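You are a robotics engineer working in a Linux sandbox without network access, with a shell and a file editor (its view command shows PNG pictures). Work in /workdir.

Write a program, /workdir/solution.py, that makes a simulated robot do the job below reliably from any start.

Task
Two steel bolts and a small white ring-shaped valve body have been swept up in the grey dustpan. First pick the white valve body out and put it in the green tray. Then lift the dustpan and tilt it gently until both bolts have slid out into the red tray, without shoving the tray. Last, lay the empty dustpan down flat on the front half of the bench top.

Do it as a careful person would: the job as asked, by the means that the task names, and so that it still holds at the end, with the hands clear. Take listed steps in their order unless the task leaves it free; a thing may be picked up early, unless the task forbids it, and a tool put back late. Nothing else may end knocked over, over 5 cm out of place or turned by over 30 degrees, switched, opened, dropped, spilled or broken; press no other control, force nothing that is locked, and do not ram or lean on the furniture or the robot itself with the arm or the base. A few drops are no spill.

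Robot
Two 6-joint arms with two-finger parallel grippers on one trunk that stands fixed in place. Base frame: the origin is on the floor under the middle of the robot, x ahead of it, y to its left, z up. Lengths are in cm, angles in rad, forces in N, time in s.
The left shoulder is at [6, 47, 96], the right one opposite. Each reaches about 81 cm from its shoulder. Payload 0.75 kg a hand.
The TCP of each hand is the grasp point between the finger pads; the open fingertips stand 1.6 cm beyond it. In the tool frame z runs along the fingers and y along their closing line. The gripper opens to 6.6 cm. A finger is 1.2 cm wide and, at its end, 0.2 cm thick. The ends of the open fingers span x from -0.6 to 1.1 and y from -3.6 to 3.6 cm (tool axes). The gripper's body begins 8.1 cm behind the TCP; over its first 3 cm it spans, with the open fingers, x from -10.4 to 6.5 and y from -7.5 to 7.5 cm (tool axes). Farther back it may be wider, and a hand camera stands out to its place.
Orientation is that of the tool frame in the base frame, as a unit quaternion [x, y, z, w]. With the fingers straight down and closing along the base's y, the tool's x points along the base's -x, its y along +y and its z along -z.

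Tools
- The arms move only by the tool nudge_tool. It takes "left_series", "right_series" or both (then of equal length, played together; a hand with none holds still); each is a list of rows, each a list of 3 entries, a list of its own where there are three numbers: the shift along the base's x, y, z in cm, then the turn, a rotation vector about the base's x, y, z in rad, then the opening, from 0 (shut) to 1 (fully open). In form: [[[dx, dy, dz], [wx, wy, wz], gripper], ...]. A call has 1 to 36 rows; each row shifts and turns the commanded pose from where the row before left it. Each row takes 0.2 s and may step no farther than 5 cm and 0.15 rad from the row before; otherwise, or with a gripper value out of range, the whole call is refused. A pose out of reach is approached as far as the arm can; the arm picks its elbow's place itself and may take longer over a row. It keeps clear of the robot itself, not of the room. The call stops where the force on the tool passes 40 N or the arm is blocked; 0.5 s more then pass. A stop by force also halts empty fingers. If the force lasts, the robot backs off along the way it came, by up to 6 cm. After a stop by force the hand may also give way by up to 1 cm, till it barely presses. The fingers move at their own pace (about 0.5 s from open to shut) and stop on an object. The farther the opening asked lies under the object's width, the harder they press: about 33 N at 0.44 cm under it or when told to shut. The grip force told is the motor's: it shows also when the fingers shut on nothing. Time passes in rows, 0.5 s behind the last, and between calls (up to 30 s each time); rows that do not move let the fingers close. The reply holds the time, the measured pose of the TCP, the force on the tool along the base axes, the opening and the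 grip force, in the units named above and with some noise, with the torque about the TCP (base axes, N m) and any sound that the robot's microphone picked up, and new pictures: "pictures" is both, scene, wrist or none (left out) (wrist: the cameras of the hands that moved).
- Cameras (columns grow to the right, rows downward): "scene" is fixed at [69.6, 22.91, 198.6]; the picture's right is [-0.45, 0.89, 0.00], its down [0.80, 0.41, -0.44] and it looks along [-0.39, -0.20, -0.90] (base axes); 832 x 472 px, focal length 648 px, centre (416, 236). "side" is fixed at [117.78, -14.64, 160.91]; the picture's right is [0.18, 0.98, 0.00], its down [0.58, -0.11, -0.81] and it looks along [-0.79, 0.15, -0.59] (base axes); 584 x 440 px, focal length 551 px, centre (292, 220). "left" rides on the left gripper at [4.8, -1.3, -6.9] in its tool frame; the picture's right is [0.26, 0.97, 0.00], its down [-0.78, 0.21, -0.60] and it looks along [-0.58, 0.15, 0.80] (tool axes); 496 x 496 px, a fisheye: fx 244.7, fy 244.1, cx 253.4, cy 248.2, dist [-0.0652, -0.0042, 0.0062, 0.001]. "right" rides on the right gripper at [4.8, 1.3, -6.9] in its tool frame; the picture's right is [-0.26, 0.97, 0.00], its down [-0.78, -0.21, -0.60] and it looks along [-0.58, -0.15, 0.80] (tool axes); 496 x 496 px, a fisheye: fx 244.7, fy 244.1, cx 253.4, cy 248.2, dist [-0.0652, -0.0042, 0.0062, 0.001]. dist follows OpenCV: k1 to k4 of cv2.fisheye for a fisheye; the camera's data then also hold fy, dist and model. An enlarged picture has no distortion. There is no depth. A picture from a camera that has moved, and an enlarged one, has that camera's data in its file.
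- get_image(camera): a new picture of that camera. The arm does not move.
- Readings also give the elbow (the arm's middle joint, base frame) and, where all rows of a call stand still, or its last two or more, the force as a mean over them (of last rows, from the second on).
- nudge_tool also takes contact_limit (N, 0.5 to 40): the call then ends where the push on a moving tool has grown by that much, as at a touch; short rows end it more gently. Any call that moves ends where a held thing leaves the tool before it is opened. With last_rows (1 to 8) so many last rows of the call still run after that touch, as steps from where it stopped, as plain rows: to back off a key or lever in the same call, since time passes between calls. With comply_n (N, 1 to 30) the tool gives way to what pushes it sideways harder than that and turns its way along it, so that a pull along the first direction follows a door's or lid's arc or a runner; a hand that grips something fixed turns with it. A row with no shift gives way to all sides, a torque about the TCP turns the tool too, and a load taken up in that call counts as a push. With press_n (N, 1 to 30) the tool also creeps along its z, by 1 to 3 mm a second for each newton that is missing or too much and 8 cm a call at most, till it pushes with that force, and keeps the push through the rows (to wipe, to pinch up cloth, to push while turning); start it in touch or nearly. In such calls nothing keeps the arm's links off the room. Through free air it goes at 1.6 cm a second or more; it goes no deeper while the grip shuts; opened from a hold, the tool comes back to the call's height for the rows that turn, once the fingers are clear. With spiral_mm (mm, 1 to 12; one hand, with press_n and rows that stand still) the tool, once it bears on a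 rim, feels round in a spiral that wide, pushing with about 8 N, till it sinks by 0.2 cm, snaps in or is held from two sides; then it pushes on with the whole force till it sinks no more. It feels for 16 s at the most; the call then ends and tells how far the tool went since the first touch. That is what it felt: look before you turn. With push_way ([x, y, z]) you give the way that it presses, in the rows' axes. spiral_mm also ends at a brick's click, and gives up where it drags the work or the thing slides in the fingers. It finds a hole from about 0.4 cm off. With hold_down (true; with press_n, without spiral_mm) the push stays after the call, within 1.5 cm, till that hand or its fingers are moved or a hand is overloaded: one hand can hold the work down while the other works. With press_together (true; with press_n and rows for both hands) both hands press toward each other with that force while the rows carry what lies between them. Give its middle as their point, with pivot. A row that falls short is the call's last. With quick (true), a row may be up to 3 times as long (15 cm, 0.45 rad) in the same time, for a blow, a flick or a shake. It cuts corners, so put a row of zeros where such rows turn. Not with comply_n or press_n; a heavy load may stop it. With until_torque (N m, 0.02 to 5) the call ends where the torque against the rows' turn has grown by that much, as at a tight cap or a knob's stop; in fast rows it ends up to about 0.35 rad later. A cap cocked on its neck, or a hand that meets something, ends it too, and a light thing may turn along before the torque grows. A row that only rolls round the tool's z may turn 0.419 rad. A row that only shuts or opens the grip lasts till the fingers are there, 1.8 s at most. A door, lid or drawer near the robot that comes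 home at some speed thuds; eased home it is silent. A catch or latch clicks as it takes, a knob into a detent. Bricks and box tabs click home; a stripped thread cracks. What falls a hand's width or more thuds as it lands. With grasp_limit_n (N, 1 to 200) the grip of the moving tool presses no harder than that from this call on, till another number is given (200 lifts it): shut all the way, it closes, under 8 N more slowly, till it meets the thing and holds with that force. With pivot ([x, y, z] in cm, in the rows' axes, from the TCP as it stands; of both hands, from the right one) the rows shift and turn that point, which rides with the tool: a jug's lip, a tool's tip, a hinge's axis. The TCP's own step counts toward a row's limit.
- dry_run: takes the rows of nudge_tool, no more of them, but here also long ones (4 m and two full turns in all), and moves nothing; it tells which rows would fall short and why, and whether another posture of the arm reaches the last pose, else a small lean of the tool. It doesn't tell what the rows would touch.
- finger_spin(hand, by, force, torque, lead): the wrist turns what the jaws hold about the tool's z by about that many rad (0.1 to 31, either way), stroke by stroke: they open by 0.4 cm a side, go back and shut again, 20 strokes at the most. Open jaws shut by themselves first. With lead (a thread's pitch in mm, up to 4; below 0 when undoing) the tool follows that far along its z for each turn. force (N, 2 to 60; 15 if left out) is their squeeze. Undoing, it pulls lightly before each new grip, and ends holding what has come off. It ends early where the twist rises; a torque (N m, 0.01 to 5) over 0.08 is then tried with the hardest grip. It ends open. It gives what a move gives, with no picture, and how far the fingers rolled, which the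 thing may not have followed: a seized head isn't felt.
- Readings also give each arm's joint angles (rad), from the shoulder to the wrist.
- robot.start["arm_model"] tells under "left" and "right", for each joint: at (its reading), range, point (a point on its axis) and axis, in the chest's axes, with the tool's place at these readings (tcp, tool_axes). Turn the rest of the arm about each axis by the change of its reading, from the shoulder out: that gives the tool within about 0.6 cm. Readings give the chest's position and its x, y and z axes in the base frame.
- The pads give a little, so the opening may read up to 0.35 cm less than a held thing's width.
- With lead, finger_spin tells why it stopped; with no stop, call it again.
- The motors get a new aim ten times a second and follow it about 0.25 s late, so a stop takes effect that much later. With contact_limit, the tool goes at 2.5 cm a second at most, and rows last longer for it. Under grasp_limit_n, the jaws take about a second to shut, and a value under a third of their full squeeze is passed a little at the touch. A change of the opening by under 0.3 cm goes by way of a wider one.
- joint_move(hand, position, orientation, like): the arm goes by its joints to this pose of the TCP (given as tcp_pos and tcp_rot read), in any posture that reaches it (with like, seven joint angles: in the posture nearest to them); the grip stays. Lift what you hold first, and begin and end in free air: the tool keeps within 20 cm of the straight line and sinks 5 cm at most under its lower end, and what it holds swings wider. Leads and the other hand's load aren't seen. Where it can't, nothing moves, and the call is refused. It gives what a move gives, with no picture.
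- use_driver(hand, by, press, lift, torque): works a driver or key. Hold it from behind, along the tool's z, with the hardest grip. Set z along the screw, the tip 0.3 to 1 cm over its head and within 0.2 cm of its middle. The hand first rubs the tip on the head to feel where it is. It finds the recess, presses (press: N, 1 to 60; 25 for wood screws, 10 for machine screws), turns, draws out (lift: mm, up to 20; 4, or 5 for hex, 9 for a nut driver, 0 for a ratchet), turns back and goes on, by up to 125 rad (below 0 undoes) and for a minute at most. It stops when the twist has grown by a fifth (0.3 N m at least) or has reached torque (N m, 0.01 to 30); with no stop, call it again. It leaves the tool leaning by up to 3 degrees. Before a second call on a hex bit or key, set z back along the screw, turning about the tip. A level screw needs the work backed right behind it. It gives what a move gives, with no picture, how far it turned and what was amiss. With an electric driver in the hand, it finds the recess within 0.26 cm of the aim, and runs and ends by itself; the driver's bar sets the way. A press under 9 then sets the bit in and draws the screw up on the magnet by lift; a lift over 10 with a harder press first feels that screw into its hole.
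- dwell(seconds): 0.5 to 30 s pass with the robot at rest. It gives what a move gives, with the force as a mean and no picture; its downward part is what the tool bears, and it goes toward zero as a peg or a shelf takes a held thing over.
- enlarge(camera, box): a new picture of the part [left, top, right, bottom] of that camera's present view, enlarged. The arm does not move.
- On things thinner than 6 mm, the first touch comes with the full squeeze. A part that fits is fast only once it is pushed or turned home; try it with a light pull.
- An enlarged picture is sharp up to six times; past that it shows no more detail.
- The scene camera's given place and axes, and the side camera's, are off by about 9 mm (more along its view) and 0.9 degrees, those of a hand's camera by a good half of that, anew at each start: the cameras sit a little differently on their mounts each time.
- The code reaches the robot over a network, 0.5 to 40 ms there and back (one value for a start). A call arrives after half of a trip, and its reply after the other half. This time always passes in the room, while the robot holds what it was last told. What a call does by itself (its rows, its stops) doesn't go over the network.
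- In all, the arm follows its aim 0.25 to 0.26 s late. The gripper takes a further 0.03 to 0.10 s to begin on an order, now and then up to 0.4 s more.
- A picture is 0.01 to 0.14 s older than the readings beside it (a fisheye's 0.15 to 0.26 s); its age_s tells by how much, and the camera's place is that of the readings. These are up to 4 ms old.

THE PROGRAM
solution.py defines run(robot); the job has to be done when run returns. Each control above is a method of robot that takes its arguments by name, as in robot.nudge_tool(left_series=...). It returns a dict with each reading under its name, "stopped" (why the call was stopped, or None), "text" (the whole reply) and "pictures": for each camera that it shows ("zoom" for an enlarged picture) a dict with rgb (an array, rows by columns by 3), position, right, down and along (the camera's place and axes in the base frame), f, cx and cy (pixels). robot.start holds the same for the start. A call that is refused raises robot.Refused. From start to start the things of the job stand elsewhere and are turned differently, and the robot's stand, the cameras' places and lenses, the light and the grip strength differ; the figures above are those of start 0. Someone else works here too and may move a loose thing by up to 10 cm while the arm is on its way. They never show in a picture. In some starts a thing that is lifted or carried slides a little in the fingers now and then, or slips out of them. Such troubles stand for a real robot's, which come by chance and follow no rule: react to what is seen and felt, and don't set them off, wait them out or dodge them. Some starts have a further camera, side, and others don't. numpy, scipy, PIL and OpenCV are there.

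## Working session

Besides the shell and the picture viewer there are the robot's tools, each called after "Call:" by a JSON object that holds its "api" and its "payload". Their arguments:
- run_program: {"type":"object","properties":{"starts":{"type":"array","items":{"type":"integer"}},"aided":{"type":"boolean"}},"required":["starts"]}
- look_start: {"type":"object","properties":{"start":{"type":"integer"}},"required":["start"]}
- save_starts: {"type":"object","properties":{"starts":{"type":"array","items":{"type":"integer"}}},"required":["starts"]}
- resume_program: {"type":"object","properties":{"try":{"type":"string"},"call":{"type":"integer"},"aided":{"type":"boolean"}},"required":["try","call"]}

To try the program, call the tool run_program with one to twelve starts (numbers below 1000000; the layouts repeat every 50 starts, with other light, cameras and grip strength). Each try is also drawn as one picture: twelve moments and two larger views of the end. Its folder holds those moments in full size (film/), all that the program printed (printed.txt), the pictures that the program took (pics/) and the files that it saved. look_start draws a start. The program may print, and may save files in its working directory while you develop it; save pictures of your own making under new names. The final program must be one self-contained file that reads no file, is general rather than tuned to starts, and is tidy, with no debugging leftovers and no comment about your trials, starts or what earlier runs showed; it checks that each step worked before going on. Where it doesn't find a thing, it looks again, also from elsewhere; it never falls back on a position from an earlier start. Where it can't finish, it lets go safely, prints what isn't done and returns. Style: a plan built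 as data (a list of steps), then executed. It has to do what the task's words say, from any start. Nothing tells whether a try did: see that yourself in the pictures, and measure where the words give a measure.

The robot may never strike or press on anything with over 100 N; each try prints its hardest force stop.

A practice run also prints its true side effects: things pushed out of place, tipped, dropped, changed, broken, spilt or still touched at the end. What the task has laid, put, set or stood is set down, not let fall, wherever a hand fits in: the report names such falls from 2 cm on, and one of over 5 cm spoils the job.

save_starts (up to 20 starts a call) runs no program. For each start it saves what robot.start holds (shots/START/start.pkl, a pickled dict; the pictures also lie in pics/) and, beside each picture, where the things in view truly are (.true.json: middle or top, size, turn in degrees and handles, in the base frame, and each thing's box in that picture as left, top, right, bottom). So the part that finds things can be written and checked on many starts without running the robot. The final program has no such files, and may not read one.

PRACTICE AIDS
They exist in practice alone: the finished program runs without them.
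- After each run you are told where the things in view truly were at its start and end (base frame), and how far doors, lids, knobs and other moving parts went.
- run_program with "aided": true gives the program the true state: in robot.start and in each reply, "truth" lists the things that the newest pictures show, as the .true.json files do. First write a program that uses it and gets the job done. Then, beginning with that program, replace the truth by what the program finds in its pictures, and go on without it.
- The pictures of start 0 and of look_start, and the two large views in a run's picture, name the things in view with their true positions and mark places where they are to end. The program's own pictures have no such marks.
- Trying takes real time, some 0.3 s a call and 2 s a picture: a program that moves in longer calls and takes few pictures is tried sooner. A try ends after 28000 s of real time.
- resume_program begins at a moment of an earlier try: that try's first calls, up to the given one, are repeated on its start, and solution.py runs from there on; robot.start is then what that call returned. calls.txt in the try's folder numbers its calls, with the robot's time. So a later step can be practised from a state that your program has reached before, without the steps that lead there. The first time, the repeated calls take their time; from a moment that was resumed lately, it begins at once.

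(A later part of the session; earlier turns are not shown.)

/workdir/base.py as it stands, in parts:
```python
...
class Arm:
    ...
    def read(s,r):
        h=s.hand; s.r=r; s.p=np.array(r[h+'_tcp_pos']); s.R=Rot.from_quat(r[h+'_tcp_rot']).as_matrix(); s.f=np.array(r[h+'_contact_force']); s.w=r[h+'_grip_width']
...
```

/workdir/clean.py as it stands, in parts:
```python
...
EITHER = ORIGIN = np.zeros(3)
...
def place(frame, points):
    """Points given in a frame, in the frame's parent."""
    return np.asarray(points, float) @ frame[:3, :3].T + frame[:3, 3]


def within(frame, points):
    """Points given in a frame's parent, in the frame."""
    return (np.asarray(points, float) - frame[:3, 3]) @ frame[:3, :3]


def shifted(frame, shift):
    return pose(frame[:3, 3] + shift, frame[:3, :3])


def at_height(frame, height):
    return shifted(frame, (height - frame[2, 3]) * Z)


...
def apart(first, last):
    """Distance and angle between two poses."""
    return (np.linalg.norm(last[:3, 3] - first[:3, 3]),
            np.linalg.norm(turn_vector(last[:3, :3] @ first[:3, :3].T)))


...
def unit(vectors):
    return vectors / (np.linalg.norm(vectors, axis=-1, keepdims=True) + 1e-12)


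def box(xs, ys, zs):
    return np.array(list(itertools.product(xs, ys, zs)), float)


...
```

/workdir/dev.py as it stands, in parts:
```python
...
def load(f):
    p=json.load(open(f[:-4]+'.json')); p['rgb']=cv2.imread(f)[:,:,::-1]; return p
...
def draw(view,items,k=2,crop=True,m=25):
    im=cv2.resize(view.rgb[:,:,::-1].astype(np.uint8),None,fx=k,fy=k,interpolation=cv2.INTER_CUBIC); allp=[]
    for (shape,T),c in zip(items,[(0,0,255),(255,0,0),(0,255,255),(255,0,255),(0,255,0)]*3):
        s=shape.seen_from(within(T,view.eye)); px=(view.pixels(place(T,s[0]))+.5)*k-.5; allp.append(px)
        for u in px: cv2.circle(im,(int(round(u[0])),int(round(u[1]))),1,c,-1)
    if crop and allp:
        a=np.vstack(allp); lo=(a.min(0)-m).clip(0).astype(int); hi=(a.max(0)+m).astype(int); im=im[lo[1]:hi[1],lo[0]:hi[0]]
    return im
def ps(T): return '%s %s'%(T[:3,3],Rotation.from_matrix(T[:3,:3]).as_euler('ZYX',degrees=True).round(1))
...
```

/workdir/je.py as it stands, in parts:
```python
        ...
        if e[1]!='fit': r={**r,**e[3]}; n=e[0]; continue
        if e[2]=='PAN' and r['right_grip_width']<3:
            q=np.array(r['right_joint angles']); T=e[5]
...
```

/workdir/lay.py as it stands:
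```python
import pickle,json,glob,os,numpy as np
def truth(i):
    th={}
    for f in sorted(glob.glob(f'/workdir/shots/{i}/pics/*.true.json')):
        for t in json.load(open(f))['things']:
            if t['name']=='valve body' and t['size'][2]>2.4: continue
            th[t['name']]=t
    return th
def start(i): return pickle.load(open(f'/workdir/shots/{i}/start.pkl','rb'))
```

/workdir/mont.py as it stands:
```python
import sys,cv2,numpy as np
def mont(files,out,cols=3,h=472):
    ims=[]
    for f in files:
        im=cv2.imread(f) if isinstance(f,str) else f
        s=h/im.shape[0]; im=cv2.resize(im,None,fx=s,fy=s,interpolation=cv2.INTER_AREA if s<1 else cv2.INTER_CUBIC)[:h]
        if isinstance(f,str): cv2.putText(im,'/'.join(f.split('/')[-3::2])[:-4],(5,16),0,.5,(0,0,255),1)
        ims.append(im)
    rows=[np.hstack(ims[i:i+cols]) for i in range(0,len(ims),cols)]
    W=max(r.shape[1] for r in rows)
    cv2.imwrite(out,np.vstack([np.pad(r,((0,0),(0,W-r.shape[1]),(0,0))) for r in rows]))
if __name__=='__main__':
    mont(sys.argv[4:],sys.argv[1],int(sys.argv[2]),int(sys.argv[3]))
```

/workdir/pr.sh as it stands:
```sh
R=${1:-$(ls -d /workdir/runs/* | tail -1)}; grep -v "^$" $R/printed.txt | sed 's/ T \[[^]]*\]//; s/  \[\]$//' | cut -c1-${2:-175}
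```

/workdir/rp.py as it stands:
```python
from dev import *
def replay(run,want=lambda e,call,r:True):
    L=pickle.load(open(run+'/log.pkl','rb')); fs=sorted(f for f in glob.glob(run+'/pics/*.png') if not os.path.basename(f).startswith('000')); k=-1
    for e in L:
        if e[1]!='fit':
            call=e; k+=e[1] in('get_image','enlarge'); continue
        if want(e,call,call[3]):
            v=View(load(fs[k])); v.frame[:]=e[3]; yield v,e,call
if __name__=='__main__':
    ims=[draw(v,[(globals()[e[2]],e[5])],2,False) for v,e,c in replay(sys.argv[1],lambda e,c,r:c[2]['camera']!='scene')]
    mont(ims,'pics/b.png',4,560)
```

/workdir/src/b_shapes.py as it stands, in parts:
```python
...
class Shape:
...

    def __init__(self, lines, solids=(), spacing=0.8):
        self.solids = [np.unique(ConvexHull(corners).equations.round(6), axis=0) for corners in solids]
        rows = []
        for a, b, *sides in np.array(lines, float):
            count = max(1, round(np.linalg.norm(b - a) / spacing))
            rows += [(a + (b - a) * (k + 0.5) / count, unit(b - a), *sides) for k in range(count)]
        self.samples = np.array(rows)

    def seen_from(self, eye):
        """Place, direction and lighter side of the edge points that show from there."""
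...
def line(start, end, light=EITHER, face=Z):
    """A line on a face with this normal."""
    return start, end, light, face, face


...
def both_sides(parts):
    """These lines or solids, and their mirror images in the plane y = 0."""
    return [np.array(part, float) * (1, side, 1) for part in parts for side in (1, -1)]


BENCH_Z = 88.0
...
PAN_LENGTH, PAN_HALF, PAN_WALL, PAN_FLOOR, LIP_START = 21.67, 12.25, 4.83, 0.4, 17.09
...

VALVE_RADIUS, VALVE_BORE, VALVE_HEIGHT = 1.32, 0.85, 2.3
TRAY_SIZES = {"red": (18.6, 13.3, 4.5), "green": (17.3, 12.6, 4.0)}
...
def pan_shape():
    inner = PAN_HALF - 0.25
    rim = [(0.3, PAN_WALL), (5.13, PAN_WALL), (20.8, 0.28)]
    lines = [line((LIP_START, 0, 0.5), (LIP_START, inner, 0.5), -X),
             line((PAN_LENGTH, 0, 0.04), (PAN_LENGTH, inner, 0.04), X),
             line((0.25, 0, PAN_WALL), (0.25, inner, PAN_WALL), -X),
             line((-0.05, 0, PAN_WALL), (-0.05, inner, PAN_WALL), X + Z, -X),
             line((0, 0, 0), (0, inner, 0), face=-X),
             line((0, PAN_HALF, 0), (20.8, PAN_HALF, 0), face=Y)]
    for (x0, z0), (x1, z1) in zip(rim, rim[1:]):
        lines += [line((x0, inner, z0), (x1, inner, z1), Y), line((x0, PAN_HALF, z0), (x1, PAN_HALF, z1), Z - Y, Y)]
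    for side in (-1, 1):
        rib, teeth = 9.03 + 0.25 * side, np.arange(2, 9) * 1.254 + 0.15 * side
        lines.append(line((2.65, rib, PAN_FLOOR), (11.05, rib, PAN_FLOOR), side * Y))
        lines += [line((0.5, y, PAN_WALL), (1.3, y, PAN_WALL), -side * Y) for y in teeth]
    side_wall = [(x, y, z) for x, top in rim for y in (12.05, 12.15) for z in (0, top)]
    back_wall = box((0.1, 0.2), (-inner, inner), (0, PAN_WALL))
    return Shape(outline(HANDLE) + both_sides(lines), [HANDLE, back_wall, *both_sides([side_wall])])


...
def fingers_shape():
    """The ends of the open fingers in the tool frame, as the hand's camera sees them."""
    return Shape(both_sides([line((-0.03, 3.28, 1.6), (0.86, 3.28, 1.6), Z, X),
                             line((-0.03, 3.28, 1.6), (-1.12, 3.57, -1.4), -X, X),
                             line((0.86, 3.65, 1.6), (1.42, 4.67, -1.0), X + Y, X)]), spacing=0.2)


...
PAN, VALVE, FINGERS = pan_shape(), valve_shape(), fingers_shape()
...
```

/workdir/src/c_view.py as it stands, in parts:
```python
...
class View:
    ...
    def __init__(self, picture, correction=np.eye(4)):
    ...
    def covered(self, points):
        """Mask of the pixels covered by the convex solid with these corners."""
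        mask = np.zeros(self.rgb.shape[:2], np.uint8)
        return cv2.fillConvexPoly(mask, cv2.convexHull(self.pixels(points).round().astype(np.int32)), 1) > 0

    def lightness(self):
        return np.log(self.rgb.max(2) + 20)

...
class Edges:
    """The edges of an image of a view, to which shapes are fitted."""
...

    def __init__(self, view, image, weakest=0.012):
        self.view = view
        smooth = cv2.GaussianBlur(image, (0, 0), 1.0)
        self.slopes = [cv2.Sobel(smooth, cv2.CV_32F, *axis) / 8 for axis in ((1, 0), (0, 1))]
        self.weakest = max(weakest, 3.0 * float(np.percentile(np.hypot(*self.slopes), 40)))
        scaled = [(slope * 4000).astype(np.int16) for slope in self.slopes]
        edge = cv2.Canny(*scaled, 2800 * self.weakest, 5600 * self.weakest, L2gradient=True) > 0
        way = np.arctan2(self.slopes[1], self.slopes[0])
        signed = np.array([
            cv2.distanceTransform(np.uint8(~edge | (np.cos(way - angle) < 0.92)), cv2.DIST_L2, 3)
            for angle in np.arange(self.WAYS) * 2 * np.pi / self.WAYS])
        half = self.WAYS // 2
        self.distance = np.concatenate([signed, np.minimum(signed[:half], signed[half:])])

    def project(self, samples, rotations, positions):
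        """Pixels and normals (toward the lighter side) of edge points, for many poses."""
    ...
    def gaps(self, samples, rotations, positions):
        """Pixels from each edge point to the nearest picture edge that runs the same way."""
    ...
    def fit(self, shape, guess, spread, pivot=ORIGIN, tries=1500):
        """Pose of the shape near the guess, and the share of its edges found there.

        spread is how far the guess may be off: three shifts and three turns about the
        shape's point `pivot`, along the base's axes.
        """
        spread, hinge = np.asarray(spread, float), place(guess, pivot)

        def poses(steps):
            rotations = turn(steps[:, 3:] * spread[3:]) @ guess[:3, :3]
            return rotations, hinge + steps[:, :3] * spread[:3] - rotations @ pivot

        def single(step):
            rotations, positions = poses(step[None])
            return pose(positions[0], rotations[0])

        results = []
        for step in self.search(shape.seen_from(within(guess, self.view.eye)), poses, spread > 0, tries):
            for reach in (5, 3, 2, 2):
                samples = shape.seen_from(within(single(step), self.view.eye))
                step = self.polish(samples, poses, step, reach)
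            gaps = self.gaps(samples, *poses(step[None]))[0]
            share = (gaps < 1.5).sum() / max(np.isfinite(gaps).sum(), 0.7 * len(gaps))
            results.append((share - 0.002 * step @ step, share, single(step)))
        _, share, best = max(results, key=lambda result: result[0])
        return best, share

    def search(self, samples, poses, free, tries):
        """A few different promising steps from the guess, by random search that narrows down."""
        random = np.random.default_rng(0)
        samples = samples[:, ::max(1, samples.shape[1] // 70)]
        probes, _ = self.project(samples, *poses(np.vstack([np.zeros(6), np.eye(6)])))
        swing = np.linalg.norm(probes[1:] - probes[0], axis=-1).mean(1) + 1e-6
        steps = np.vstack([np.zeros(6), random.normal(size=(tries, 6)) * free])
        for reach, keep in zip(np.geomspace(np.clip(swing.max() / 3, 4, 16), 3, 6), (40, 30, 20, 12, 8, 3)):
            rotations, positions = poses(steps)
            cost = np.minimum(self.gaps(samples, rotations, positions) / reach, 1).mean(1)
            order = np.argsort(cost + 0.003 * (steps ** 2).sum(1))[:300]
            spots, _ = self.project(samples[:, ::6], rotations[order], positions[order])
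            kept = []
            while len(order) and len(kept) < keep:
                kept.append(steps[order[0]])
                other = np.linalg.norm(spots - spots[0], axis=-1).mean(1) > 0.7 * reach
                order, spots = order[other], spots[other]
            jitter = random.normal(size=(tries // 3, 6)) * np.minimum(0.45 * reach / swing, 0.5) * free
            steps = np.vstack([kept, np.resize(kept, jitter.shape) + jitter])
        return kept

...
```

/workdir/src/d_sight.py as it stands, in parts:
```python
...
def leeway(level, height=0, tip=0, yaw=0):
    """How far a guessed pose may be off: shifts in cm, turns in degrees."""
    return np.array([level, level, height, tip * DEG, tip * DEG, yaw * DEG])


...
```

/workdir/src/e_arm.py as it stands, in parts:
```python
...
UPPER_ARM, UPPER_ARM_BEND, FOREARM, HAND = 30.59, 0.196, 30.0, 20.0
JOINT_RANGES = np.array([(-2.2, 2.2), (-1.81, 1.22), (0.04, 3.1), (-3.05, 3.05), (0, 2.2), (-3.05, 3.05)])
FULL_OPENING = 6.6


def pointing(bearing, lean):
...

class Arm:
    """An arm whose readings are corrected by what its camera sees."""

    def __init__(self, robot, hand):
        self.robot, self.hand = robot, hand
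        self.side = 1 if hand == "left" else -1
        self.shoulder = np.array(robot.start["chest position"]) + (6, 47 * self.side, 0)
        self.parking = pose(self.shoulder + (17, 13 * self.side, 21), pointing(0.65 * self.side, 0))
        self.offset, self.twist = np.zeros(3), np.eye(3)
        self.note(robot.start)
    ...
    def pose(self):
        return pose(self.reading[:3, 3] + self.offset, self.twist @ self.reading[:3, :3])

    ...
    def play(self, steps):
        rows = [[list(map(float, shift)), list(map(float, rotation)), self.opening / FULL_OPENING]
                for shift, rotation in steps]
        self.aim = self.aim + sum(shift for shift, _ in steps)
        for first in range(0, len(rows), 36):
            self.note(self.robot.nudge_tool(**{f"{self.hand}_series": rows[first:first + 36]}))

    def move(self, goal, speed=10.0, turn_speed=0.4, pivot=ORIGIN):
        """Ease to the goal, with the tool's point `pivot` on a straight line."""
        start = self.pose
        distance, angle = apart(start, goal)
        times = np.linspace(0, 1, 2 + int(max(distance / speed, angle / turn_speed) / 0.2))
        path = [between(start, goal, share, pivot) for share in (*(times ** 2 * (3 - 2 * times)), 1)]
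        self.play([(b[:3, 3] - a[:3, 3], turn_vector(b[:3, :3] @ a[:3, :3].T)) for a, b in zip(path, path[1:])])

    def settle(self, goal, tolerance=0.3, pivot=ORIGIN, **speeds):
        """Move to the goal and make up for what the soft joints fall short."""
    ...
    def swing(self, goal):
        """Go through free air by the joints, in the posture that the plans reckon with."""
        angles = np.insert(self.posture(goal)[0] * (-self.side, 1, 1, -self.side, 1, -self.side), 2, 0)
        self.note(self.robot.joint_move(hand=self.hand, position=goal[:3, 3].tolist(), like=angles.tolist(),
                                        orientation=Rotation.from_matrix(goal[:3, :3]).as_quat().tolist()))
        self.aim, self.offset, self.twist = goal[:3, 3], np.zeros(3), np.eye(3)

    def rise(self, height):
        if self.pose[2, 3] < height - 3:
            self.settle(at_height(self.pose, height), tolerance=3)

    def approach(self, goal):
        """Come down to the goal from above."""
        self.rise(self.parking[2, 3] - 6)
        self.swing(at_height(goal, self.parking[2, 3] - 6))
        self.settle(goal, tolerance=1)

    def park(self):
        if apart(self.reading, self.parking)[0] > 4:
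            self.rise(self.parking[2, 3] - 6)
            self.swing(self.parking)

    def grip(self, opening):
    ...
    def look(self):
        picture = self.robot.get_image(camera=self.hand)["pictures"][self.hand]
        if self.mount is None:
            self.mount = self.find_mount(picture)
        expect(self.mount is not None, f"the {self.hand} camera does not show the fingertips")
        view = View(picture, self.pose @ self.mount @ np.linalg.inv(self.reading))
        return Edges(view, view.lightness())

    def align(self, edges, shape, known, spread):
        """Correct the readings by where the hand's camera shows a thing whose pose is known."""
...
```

```bash
cd /workdir; sh pr.sh runs/013_start15 210 | sed -n '/== lift/,/== pour/p' | grep -v choose_pouring | head -70
```

```text
== lift the dustpan
  #34 get_image scene 
     fit PAN [ 30.   -10.83  88.  ][-1.  0.  0.] d [ -8.   -10.83   0.  ] [ 0.  0. -1.] share 0.93
  #35 enlarge scene 
     fit PAN [ 30.05 -10.76  87.92][-1.  -0.3  0.3] d [ 0.05  0.07 -0.08] [ 0.3 -0.3 -0. ] share 0.93
     find_tray ('red', '[ 47.28 -41.04  88.  ][89.5  0.   0. ]')
     find_tray ('green', '[39.89 20.62 88.  ][69.3  0.   0. ]')
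     things_in_pan (0.6, array([ 8.2 , -5.25]), array([ 8.6 , -4.45]))
     choose_handle_grip 12
  #36 t57 nudge r [0. 0. 0.] -> [ 23.14 -60.11 116.63] F [ 2. -1.  1.] w 6.6 
  #37 t60 joint r  -> [ 14.53 -16.27 110.84] F [-1.  1.  5.] w 6.6 
  #38 t62 nudge r [-0.13  0.14 -9.16] -> [ 14.32 -16.22 101.81] F [-0.  2.  5.] w 6.6 
  #39 get_image right 
     fit PAN [33.5  -9.73 88.08][-2.9 -0.7  1.8] d [3.45 1.04 0.08] [ 1.8 -0.7 -1.8] share 0.54
  #40 t65 nudge r [0. 0. 0.] -> [ 14.3  -16.23 101.72] F [-0. -1.  4.] w 5.21 
  #41 t67 nudge r [10.19  2.68 -0.9 ] -> [ 24.44 -13.69 100.6 ] F [ -1. -11.   2.] w 5.21 
  #42 t70 nudge r [ 0.05  0.14 -7.48] -> [ 24.3  -13.01  94.25] F [-5. -9. 18.] w 4.85 
  #43 t71 nudge r [ 0.19 -0.54 -1.13] -> [ 24.28 -13.04  94.14] F [-7. -3. 26.] w 4.68 
  #44 t72 nudge r [ 0.21 -0.51 -1.02] -> [ 24.26 -13.1   94.02] F [-11.  -1.  37.] w 4.51 
  #45 t73 nudge r [ 0.23 -0.45 -0.9 ] -> [ 24.21 -13.09  94.1 ] F [-1. -1.  2.] w 4.63 stopped in row 3 (right hand): the force on the tool passed its limit at 40 N (the readings are from after the stop); the c
Could not lift the dustpan: the right arm stopped (stopped in row 3 (right hand): the force on the tool passed its limit at 40 N (the readings are from after the stop); the commanded pose is now the measured on
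  #46 get_image scene dustp [33.6, -10.9, 92.9] y-1 t27 z82.2 | bolt [31.5, -8.6, 89.5] y-97 t28 z88.1 | bolt [31.3, -14.7, 89.5] y-97 t28 z88.1 | valve [60.5, -31.0, 89.5] y-73 t0 z88.3
  #47 enlarge scene 
  #48 t75 nudge r [0. 0. 0.] -> [ 24.16 -13.03  94.3 ] F [-2. -0.  2.] w 5.06 
  #49 t77 nudge r [-2.09 -4.96  0.3 ] -> [ 22.18 -17.91  94.01] F [  1.   9. -10.] w 5.23 
  #50 t79 nudge r [ 0.    0.   16.61] -> [ 22.11 -17.82 110.37] F [-1.  1. -8.] w 5.23 
  #51 t83 joint r  -> [ 23.27 -60.22 116.23] F [ 1. -0. -8.] w 5.23 
  #52 t84 nudge l [0. 0. 0.] -> [ 23.19  60.2  116.55] F [0. 1. 0.] w 4.78 
== lift the dustpan
  #53 get_image scene dustp [35.2, -11.0, 91.6] y-1 t6 z86.8 | bolt [32.0, -8.7, 89.3] y-97 t6 z88.3 | bolt [31.9, -14.8, 89.3] y-97 t6 z88.3
     fit PAN [ 31.35 -10.79  88.  ][-1.8  0.   0. ] d [ -6.65 -10.79   0.  ] [ 0.   0.  -1.8] share 0.86
  #54 enlarge scene 
     fit PAN [ 31.47 -10.69  88.91][-1.7 -0.8  0.2] d [0.13 0.11 0.91] [ 0.2 -0.8  0. ] share 0.87
     find_tray ('red', '[ 47.4  -40.82  88.  ][89.4  0.   0. ]')
     find_tray ('green', '[39.54 20.6  88.  ][69.3  0.   0. ]')
     things_in_pan 0
     choose_handle_grip 12
  #55 t89 nudge r [0. 0. 0.] -> [ 23.24 -60.22 116.4 ] F [ 3. -1. -0.] w 6.6 
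  #56 t93 joint r  -> [ 15.85 -15.95 110.84] F [0. 1. 5.] w 6.6 
  #57 t94 nudge r [-0.09  0.09 -9.16] -> [ 15.69 -15.82 101.81] F [-1.  2.  5.] w 6.6 
  #58 get_image right 
     fit PAN [ 33.09 -12.04  88.36][-2.7 -6.3  1.2] d [ 1.61 -1.35  0.36] [ 0.9 -6.3 -0.9] share 0.60
  #59 t97 nudge r [0. 0. 0.] -> [ 15.73 -15.91 101.71] F [-0.  2.  4.] w 5.21 
  #60 t99 nudge r [ 7.03  0.01 -2.06] -> [ 22.67 -15.78  99.7 ] F [-1.  2.  6.] w 5.21 
  #61 t102 nudge r [ 0.09 -0.12 -7.75] -> [ 22.72 -16.07  91.93] F [-0. -9. 11.] w 5.21 
  #62 get_image right 
     fit PAN [ 32.53 -10.4   89.41][-2.  -1.8  0.6] d [1.06 0.29 1.41] [ 0.6 -1.8 -0.2] share 0.65
  #63 t105 nudge r [3.08 4.89 0.78] -> [ 25.23 -11.02  92.81] F [-10. -13.  12.] w 5.02 
  #64 t106 nudge r [ 0.57 -0.16 -0.1 ] -> [ 25.38 -10.81  92.89] F [-16.  -8.  12.] w 4.99 
  #65 t107 nudge r [ 0.42 -0.37 -0.18] -> [ 25.42 -10.75  92.81] F [-21.   3.   8.] w 4.82 
  #66 t108 nudge r [ 0.38 -0.43 -0.1 ] -> [ 25.43 -10.79  92.82] F [-23.   7.  10.] w 4.8 
  #67 t109 nudge r [ 0.37 -0.39 -0.11] -> [ 25.47 -10.8   92.81] F [-26.   3.  11.] w 4.8 
  #68 t110 nudge r [ 0.33 -0.38 -0.1 ] -> [ 25.47 -10.8   92.81] F [-27.   6.  13.] w 4.8 
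  #69 get_image right 
     fit PAN [ 31.92 -10.42  88.25][-1.3  0.5  0.7] d [0.45 0.27 0.25] [0.7 0.5 0.4] share 0.63
  #70 t112 nudge r [ 0.81 -0.23  0.22] -> [ 25.52 -10.75  92.81] F [-37.  10.   7.] w 4.85 
  #71 t112 nudge r [ 0.76 -0.28  0.22] -> [ 25.52 -10.81  92.97] F [ 0. -7.  4.] w 4.99 stopped in row 2 (right hand): the force on the tool passed its limit at 40 N (the readings are from after the stop); the 
Could not lift the dustpan: the right arm stopped (stopped in row 2 (right hand): the force on the tool passed its limit at 40 N (the readings are from after the stop); the commanded pose is now the measured on
  #72 get_image scene 
  #73 enlarge scene 
  #74 t114 nudge r [0. 0. 0.] -> [ 25.52 -10.8   92.99] F [-1. -6.  5.] w 5.04 
  #75 t116 nudge r [-2.15 -4.94  0.3 ] -> [ 23.45 -15.58  92.75] F [ -0.   9. -12.] w 5.14 
  #76 t119 nudge r [ 0.    0.   18.09] -> [ 23.45 -15.44 110.5 ] F [-1.  0. -8.] w 5.14 
  #77 t122 joint r  -> [ 23.26 -60.17 116.18] F [ 1.  1. -7.] w 5.14 
  #78 t123 nudge l [0. 0. 0.] -> [ 23.18  60.18 116.56] F [ 0.  1. -0.] w 4.78 
== lift the dustpan
  #79 get_image scene 
     fit PAN [ 31.41 -10.74  88.  ][-1.8  0.   0. ] d [ -6.59 -10.74   0.  ] [ 0.   0.  -1.8] share 0.89
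  #80 enlarge scene 
     fit PAN [ 31.47 -10.69  87.84][-1.7 -0.8  0.2] d [ 0.06  0.06 -0.16] [ 0.2 -0.8  0.1] share 0.89
```

```bash
cd /workdir; cat > t1.py <<'E'
from rp import *
ims=[draw(v,[(globals()[e[2]],e[5])],2,False) for v,e,c in replay(sys.argv[1],lambda e,c,r:c[2]['camera']=='right')]
mont(ims[:6],'pics/b.png',3,660)
E
python3 t1.py runs/013_start15; python3 - <<'E'
from dev import *
import collections
H=collections.defaultdict(list)
for i in range(40):
    for f in sorted(glob.glob(f'/workdir/shots/{i}/pics/*.true.json')):
        for t in json.load(open(f))['things']:
            H[t['name']].append(t['centre']+[t['foot_top_z'][1]] if 'foot_top_z' in t else [0]*4)
for k,v in H.items(): print(k,len(v),np.min(v,0),np.max(v,0))
E
```

```text
valve body 164 [ 37.7 -31.   89.5  90.7] [60.5 17.  89.5 90.8]
passed tray 160 [36.5 18.6 90.  92. ] [58.8 44.5 90.  92. ]
dustpan 160 [ 33.9 -11.   91.2  94.4] [48.9  9.  91.2 94.4]
scrap tray 160 [ 34.7 -53.9  90.2  92.5] [ 61.5 -20.3  90.2  92.5]
bolt 320 [ 37.7 -14.   89.2  90.1] [52.7 12.  89.2 90.1]
bench top 160 [0 0 0 0] [0 0 0 0]
right press button 8 [0 0 0 0] [0 0 0 0]
sealing screw 8 [0 0 0 0] [0 0 0 0]
press ram 8 [0 0 0 0] [0 0 0 0]
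left press button 8 [0 0 0 0] [0 0 0 0]
connector housing 4 [ 59.8 -14.8  89.1  90. ] [ 59.8 -14.8  89.1  90. ]
kitchen scale tare button 8 [0 0 0 0] [0 0 0 0]Traceback (most recent call last):
  File "/workdir/t1.py", line 2, in <module>
    ims=[draw(v,[(globals()[e[2]],e[5])],2,False) for v,e,c in replay(sys.argv[1],lambda e,c,r:c[2]['camera']=='right')]
                                                               ~~~~~~^^^^^^^^^^^^^^^^^^^^^^^^^^^^^^^^^^^^^^^^^^^^^^^^^^
  File "/workdir/rp.py", line 7, in replay
    if want(e,call,call[3]):
              ^^^^
UnboundLocalError: cannot access local variable 'call' where it is not associated with a value
```

View /workdir/pics/b.png

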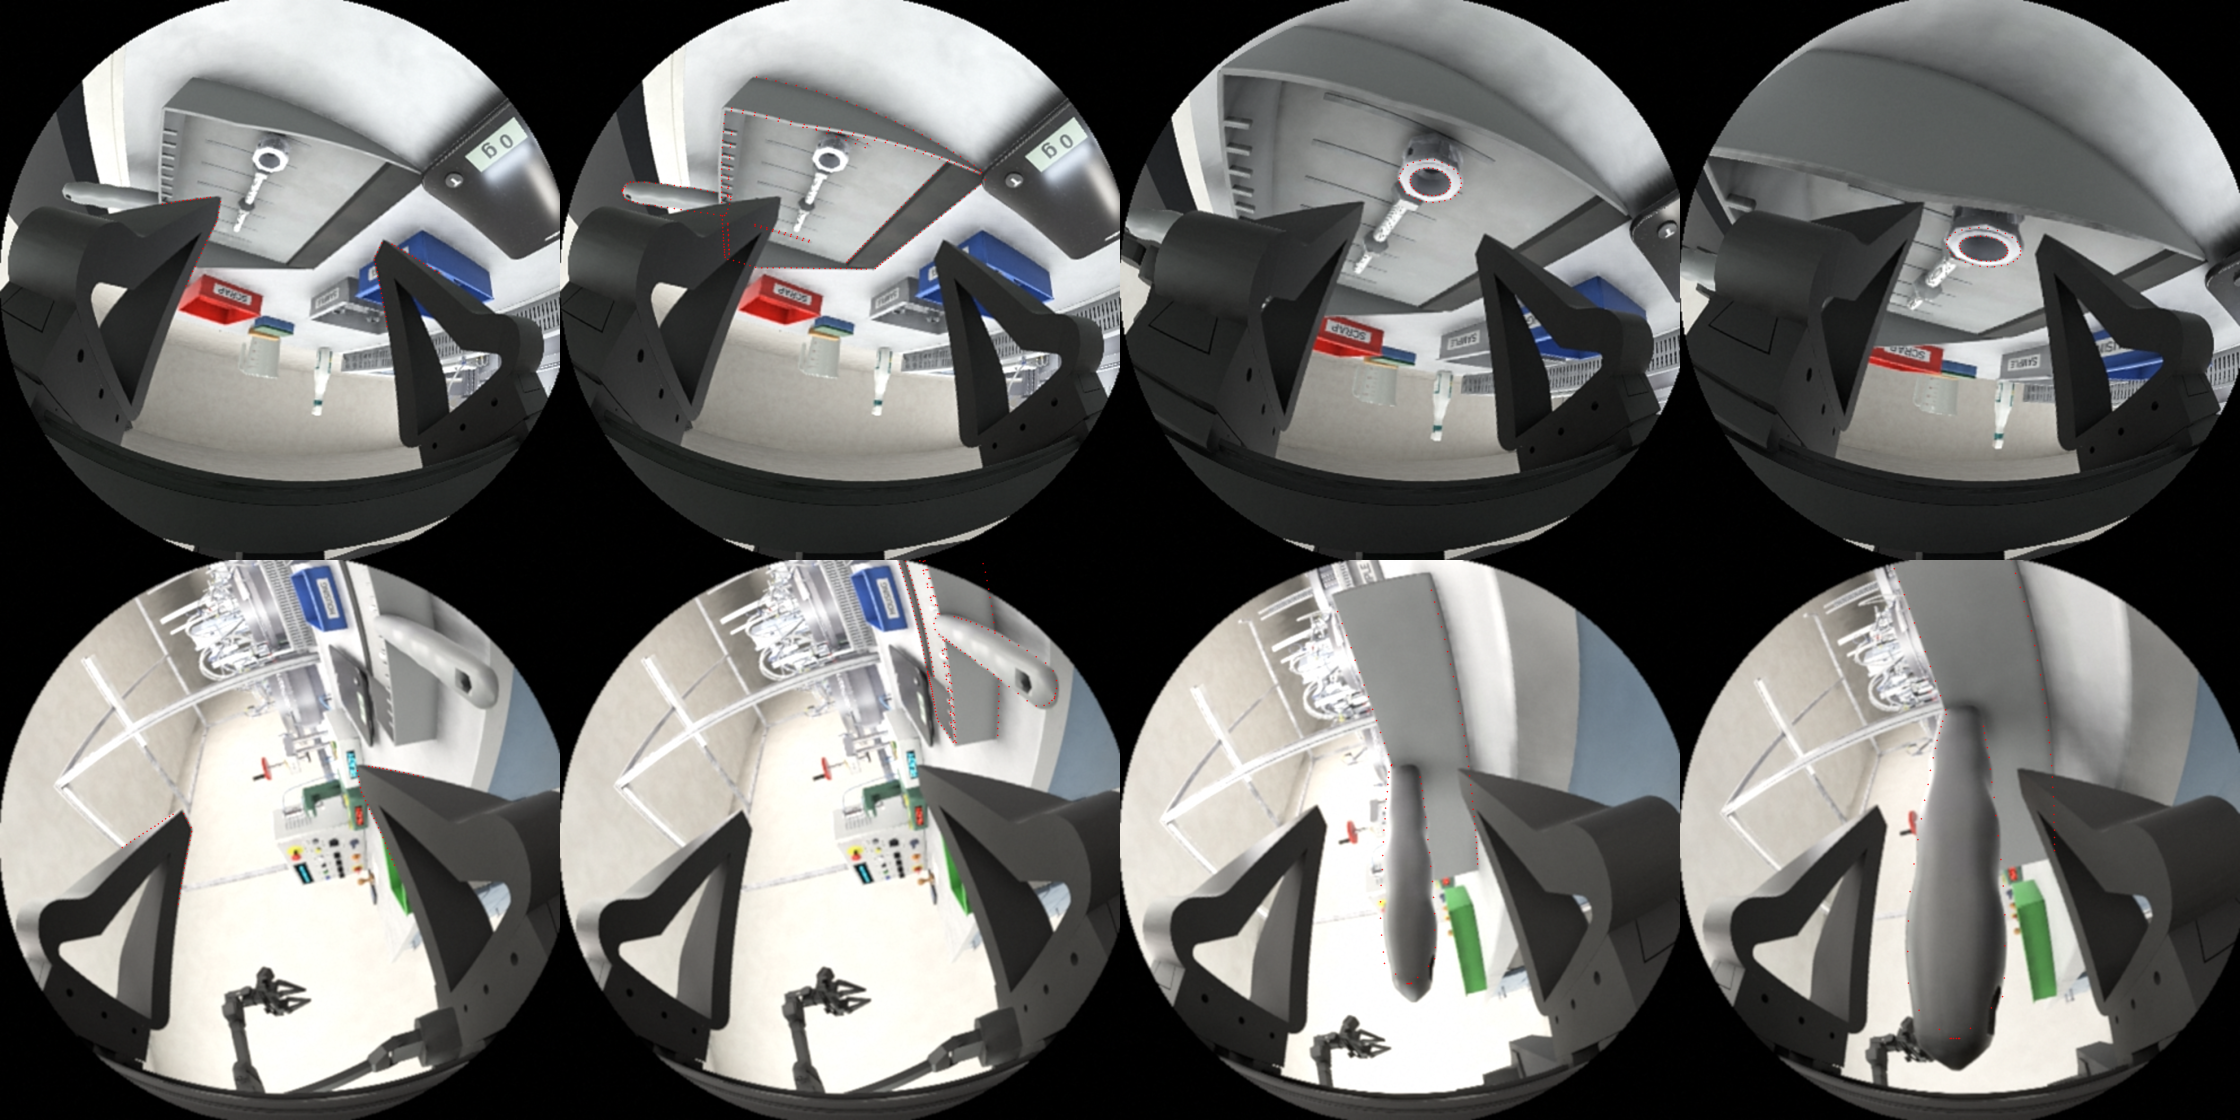

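```bash
cd /workdir; sed -i "s/; k=-1$/; k=-1; call=None/; s/if want(e,call,call\[3\]):/if call and want(e,call,call[3]):/" rp.py; python3 t1.py runs/013_start15
```

```text
(no output)
```

View /workdir/pics/b.png

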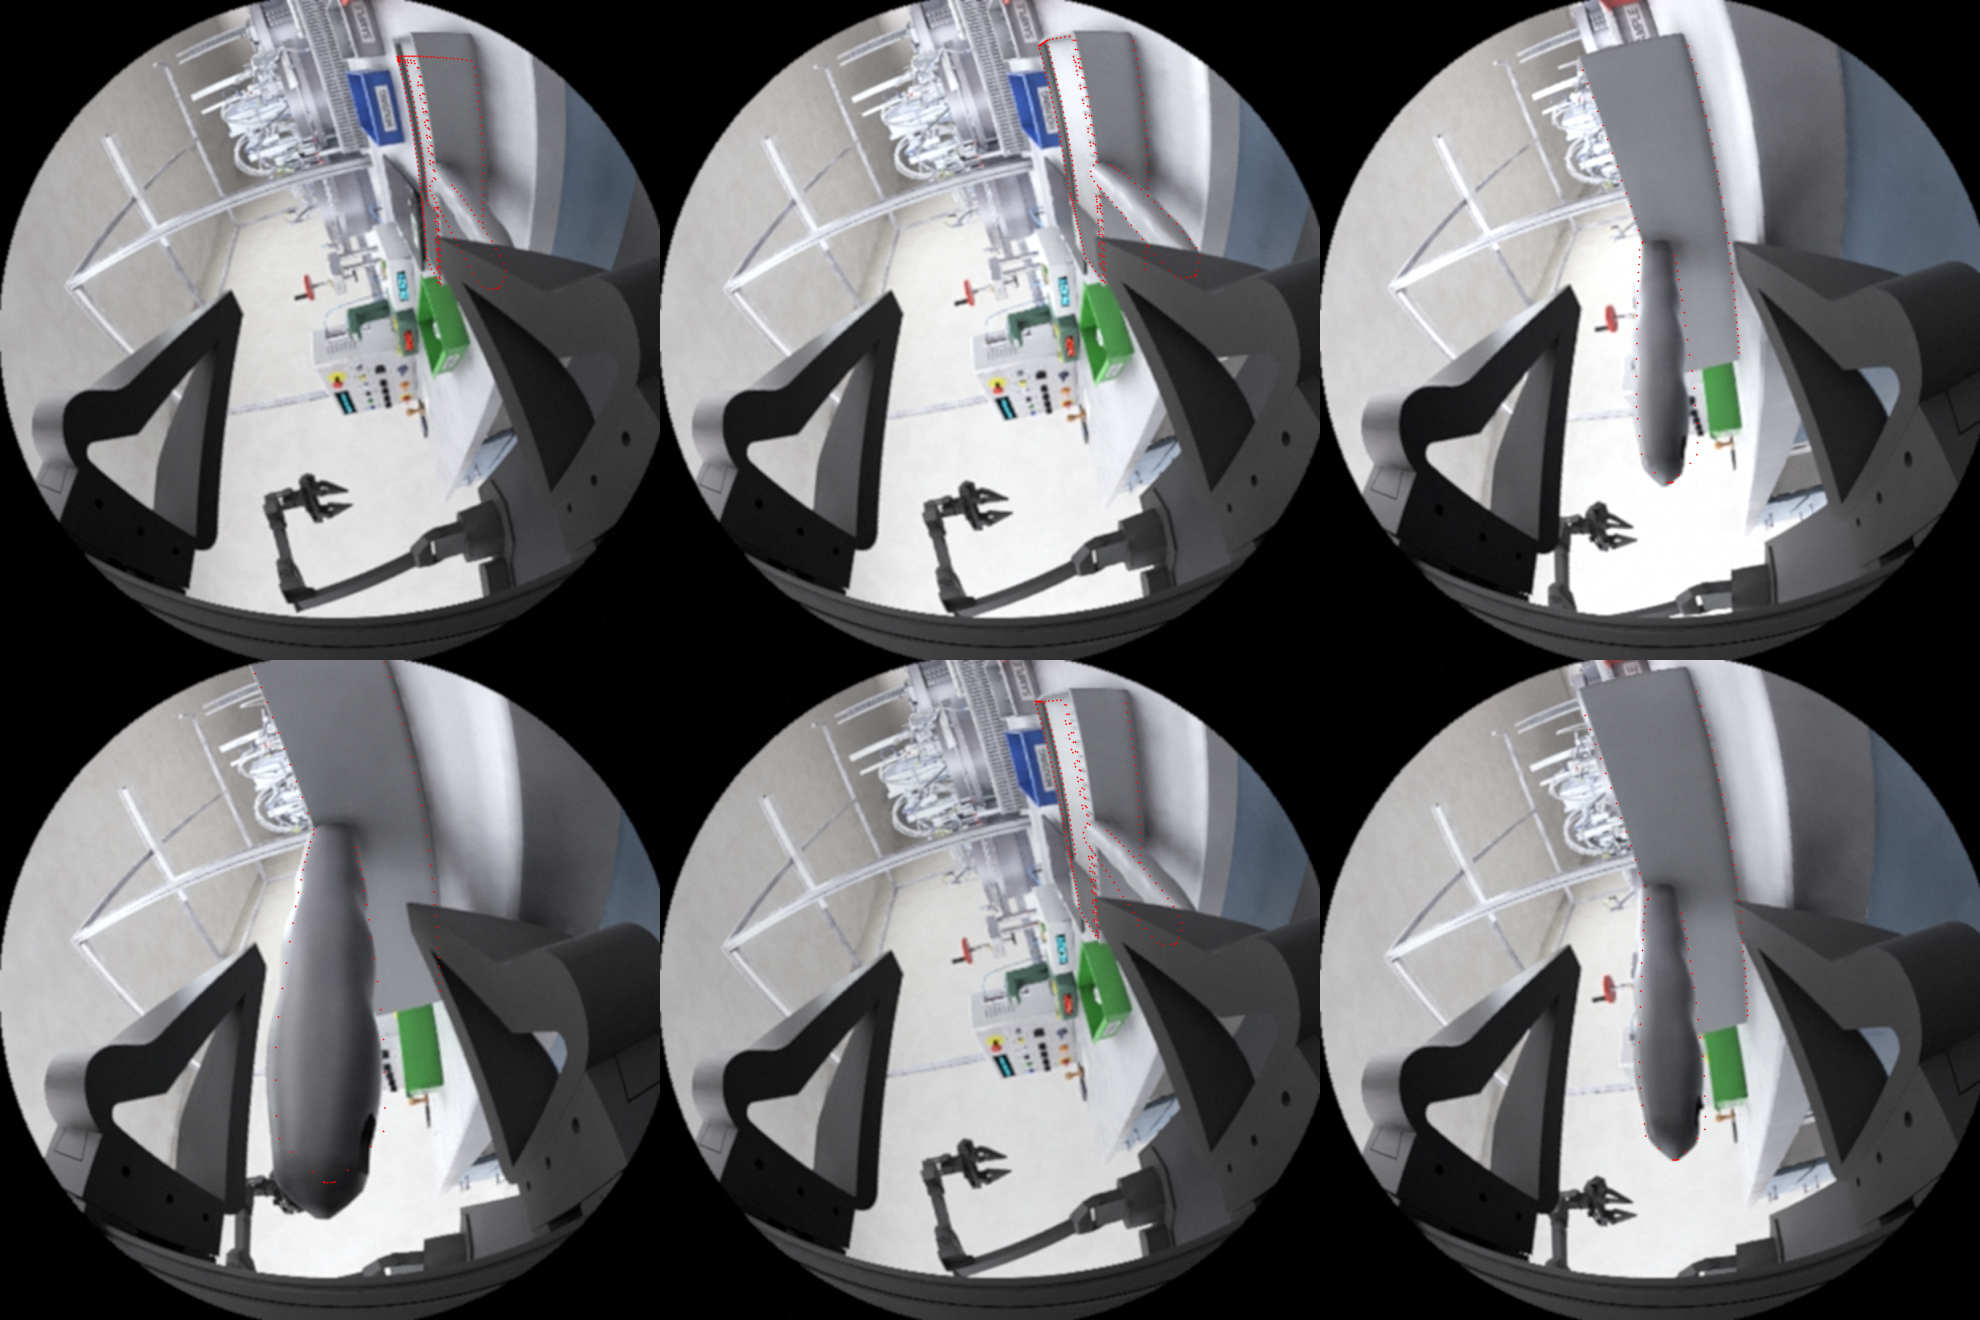

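```bash
cd /workdir; python3 - <<'E'
import re
def sub(f,a,b):
    s=open(f).read(); assert s.count(a)==1,(f,a,s.count(a)); open(f,'w').write(s.replace(a,b))
sub('src/b_shapes.py','def __init__(self, lines, solids=(), spacing=0.8):','def __init__(self, lines, solids=(), spacing=0.15):')
sub('src/b_shapes.py',"X + Y, X)]), spacing=0.2)","X + Y, X)]))")
sub('src/b_shapes.py',"""             line((0, PAN_HALF, 0), (20.8, PAN_HALF, 0), face=Y)]
""","""             line((0, PAN_HALF, 0), (20.8, PAN_HALF, 0), face=Y),
             ((0, PAN_HALF, 0), (0, PAN_HALF, PAN_WALL), EITHER, -X, -Y)]
""")
sub('src/c_view.py','def __init__(self, view, image, weakest=0.012):','def __init__(self, view, image, weakest=0.012, hidden=False):')
sub('src/c_view.py',"""        self.distance = np.concatenate([signed, np.minimum(signed[:half], signed[half:])])
""","""        self.distance = np.where(hidden, np.inf, np.concatenate([signed, np.minimum(signed[:half], signed[half:])]))

    def spread_out(self, shape, frame):
        \"\"\"The edge points that show with the shape in this pose, evenly spaced in the picture.\"\"\"
        samples = shape.seen_from(within(frame, self.view.eye))
        (pixels,), (normals,) = self.project(samples, frame[None, :3, :3], frame[None, :3, 3])
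        _, kept = np.unique(np.c_[pixels // 6, normals.round()], axis=0, return_index=True)
        return samples[:, np.sort(kept)[::1 + len(kept) // 600]]
""")
sub('src/c_view.py',"self.search(shape.seen_from(within(guess, self.view.eye)), poses","self.search(self.spread_out(shape, guess), poses")
sub('src/c_view.py',"samples = shape.seen_from(within(single(step), self.view.eye))","samples = self.spread_out(shape, single(step))")
sub('src/c_view.py',"""            cost = np.minimum(self.gaps(samples, rotations, positions) / reach, 1).mean(1)
""","""            gaps = self.gaps(samples, rotations, positions)
            cost = np.where(np.isfinite(gaps), np.minimum(gaps / reach, 1), 0.7).mean(1)
""")
sub('src/e_arm.py',"""        return Edges(view, view.lightness())

    def align""","""        return Edges(view, view.lightness(), hidden=unseen(view, self.pose, self.width))

    def align""")
sub('src/e_arm.py',"""class Arm:
""",'''def unseen(view, tool, opening):
    """Mask of a hand camera's pixels that lie on the fingers or outside its round field."""
    fingers = both_sides([np.linspace(FINGER[:4], FINGER[4:], 8).reshape(-1, 3) + opening / 2 * Y])
    outside = np.linalg.norm(np.indices(view.size).T - view.centre, axis=-1) > view.focal[0]
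    return np.any([outside, *(view.covered(place(tool, finger)) for finger in fingers)], axis=0)


class Arm:
''')
sub('src/b_shapes.py',"""VALVE_RADIUS, VALVE_BORE""","""# A finger in the tool frame, with y from its pad: four corners at the tip and four at the root.
FINGER = np.vstack([box((-0.1, 0.95), (-0.1, 0.45), [1.7]), box((-2.0, 2.2), (0, 3.5), [-5])])

VALVE_RADIUS, VALVE_BORE""")
sub('src/e_arm.py',"""    def rise(self, height):
        if self.pose[2, 3] < height - 3:
            self.settle(at_height(self.pose, height), tolerance=3)

    def approach(self, goal):
        \"\"\"Come down to the goal from above.\"\"\"
        self.rise(self.parking[2, 3] - 6)
        self.swing(at_height(goal, self.parking[2, 3] - 6))
        self.settle(goal, tolerance=1)

    def park(self):
        if apart(self.reading, self.parking)[0] > 4:
            self.rise(self.parking[2, 3] - 6)
            self.swing(self.parking)
""","""    def overhead(self, tool):
        \"\"\"The pose at travelling height, drawn toward the shoulder as far as the reach asks.\"\"\"
        tool = at_height(tool, TRAVEL_Z)
        wrist = place(tool, -HAND * Z) - self.shoulder
        excess = np.hypot(*wrist[:2]) - np.sqrt((UPPER_ARM + FOREARM - 3) ** 2 - wrist[2] ** 2)
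        return shifted(tool, -max(0, excess) * unit(wrist * (1, 1, 0)))

    def rise(self):
        if self.pose[2, 3] < TRAVEL_Z - 12:
            self.move(at_height(self.pose, TRAVEL_Z - 10))
        if self.pose[2, 3] < TRAVEL_Z - 3:
            self.move(self.overhead(self.pose))

    def approach(self, goal):
        \"\"\"Come down to the goal from above.\"\"\"
        self.rise()
        self.swing(self.overhead(goal))
        self.settle(goal, tolerance=1)

    def park(self):
        if apart(self.reading, self.parking)[0] > 4:
            self.rise()
            self.swing(self.parking)
""")
sub('src/e_arm.py',"FULL_OPENING = 6.6\n","FULL_OPENING = 6.6\nTRAVEL_Z = BENCH_Z + 23\n")
E
cat > ed.py <<'E'
def sub(f,a,b):
    import glob
    f=glob.glob('/workdir/src/%s_*.py'%f)[0] if len(f)==1 else f
    s=open(f).read(); assert s.count(a)==1,(f,a,s.count(a)); open(f,'w').write(s.replace(a,b))
E
cat > t1.py <<'E'
from rp import *
ims=[]
for run in sys.argv[1:]:
    L=pickle.load(open(run+'/log.pkl','rb'))
    fing=[e for e in L if e[1]=='fit' and e[2]=='FINGERS'][1]
    camtool=np.linalg.inv(fing[5])@fing[3]
    for v,e,c in replay(run,lambda e,c,r:c[2]['camera']=='right' and e[2]=='PAN'):
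        w=[x[3]['right_grip_width'] for x in L if x[1] in('nudge_tool','joint_move') and x[0]<c[0] and 'right_grip_width' in x[3]][-1]
        tool=v.frame@np.linalg.inv(camtool)
        hid=unseen(v,tool,w); t=time.time()
        T,sh=Edges(v,v.lightness(),hidden=hid).fit(PAN,e[4],leeway(1.8,1.2,3,3) if w>6 else leeway(.6,.6,1.5,1.5),within(e[4],v.eye),6000)
        print(c[0],ps(e[5]),round(e[6],2),'->',ps(T),round(sh,2),'%.1fs'%(time.time()-t),'tool in pan',ps(np.linalg.inv(T)@tool))
        v.rgb[hid,2]=120
        ims.append(draw(v,[(PAN,T)],2,False))
mont(ims[:12],'pics/b.png',3,600)
E
python3 t1.py runs/013_start15 runs/013_start23
```

```text
39 [33.5  -9.73 88.08] [-2.9 -0.7  1.8] 0.54 -> [ 31.09 -12.18  88.59] [-1.8 -0.9  1.6] 0.57 1.6s tool in pan [-16.42  -4.22  13.58] [-77.   -0.9 -92.8]
58 [ 33.09 -12.04  88.36] [-2.7 -6.3  1.2] 0.6 -> [ 32.81 -12.18  88.44] [-2.6 -6.3  1.2] 0.59 1.2s tool in pan [-15.37  -4.14  15.2 ] [-77.    0.5 -98.2]
62 [ 32.53 -10.4   89.41] [-2.  -1.8  0.6] 0.65 -> [ 32.42 -10.56  89.44] [-0.8 -0.3  0.9] 0.7 1.4s tool in pan [-9.56 -4.32  4.08] [-78.5  -1.  -92.4]
69 [ 31.92 -10.42  88.25] [-1.3  0.5  0.7] 0.63 -> [ 31.85 -10.14  88.23] [-0.8  1.3  0.5] 0.71 0.9s tool in pan [-7.34  0.23  4.85] [-78.    0.4 -90.9]
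84 [ 33.64 -11.66  88.63] [-5.1 -5.2  0.1] 0.5 -> [ 30.45 -13.86  89.19] [-6.8 -5.7  0.1] 0.57 1.1s tool in pan [-13.1   -3.6   13.72] [-72.5   1.7 -97.2]
88 [ 31.76 -10.65  88.96] [-1.9 -0.6  1.2] 0.64 -> [ 31.77 -10.78  88.97] [-0.4 -0.5  1.7] 0.66 1.1s tool in pan [-8.78 -3.59  4.57] [-79.1  -0.9 -92.8]
90 [ 32.19 -11.49  88.04] [-2.1 -0.3  0.2] 0.69 -> [ 32.14 -11.46  88.05] [-1.  -0.7  0.3] 0.68 1.0s tool in pan [-7.24  1.08  5.17] [-78.8   0.2 -92.9]
38 [29.15 -9.4  88.63] [ 6.  -0.5  3.6] 0.6 -> [ 28.87 -10.16  88.7 ] [ 0.7 -0.4  1.3] 0.59 0.9s tool in pan [-17.27  -6.35  13.35] [-65.7  -0.1 -92.6]
45 [ 26.97 -11.43  87.87] [ 1.   0.3 -0.7] 0.42 -> [ 26.89 -11.07  87.83] [-0.6  0.8 -1.9] 0.61 1.2s tool in pan [-8.09 -4.84  5.37] [-64.7   2.1 -90.3]
47 [ 27.22 -11.75  88.18] [ 0.7 -0.5 -1. ] 0.52 -> [ 27.31 -10.42  88.15] [ 0.1 -2.  -1.6] 0.64 0.9s tool in pan [-6.59 -0.8   5.35] [-65.5   3.3 -92.8]
```

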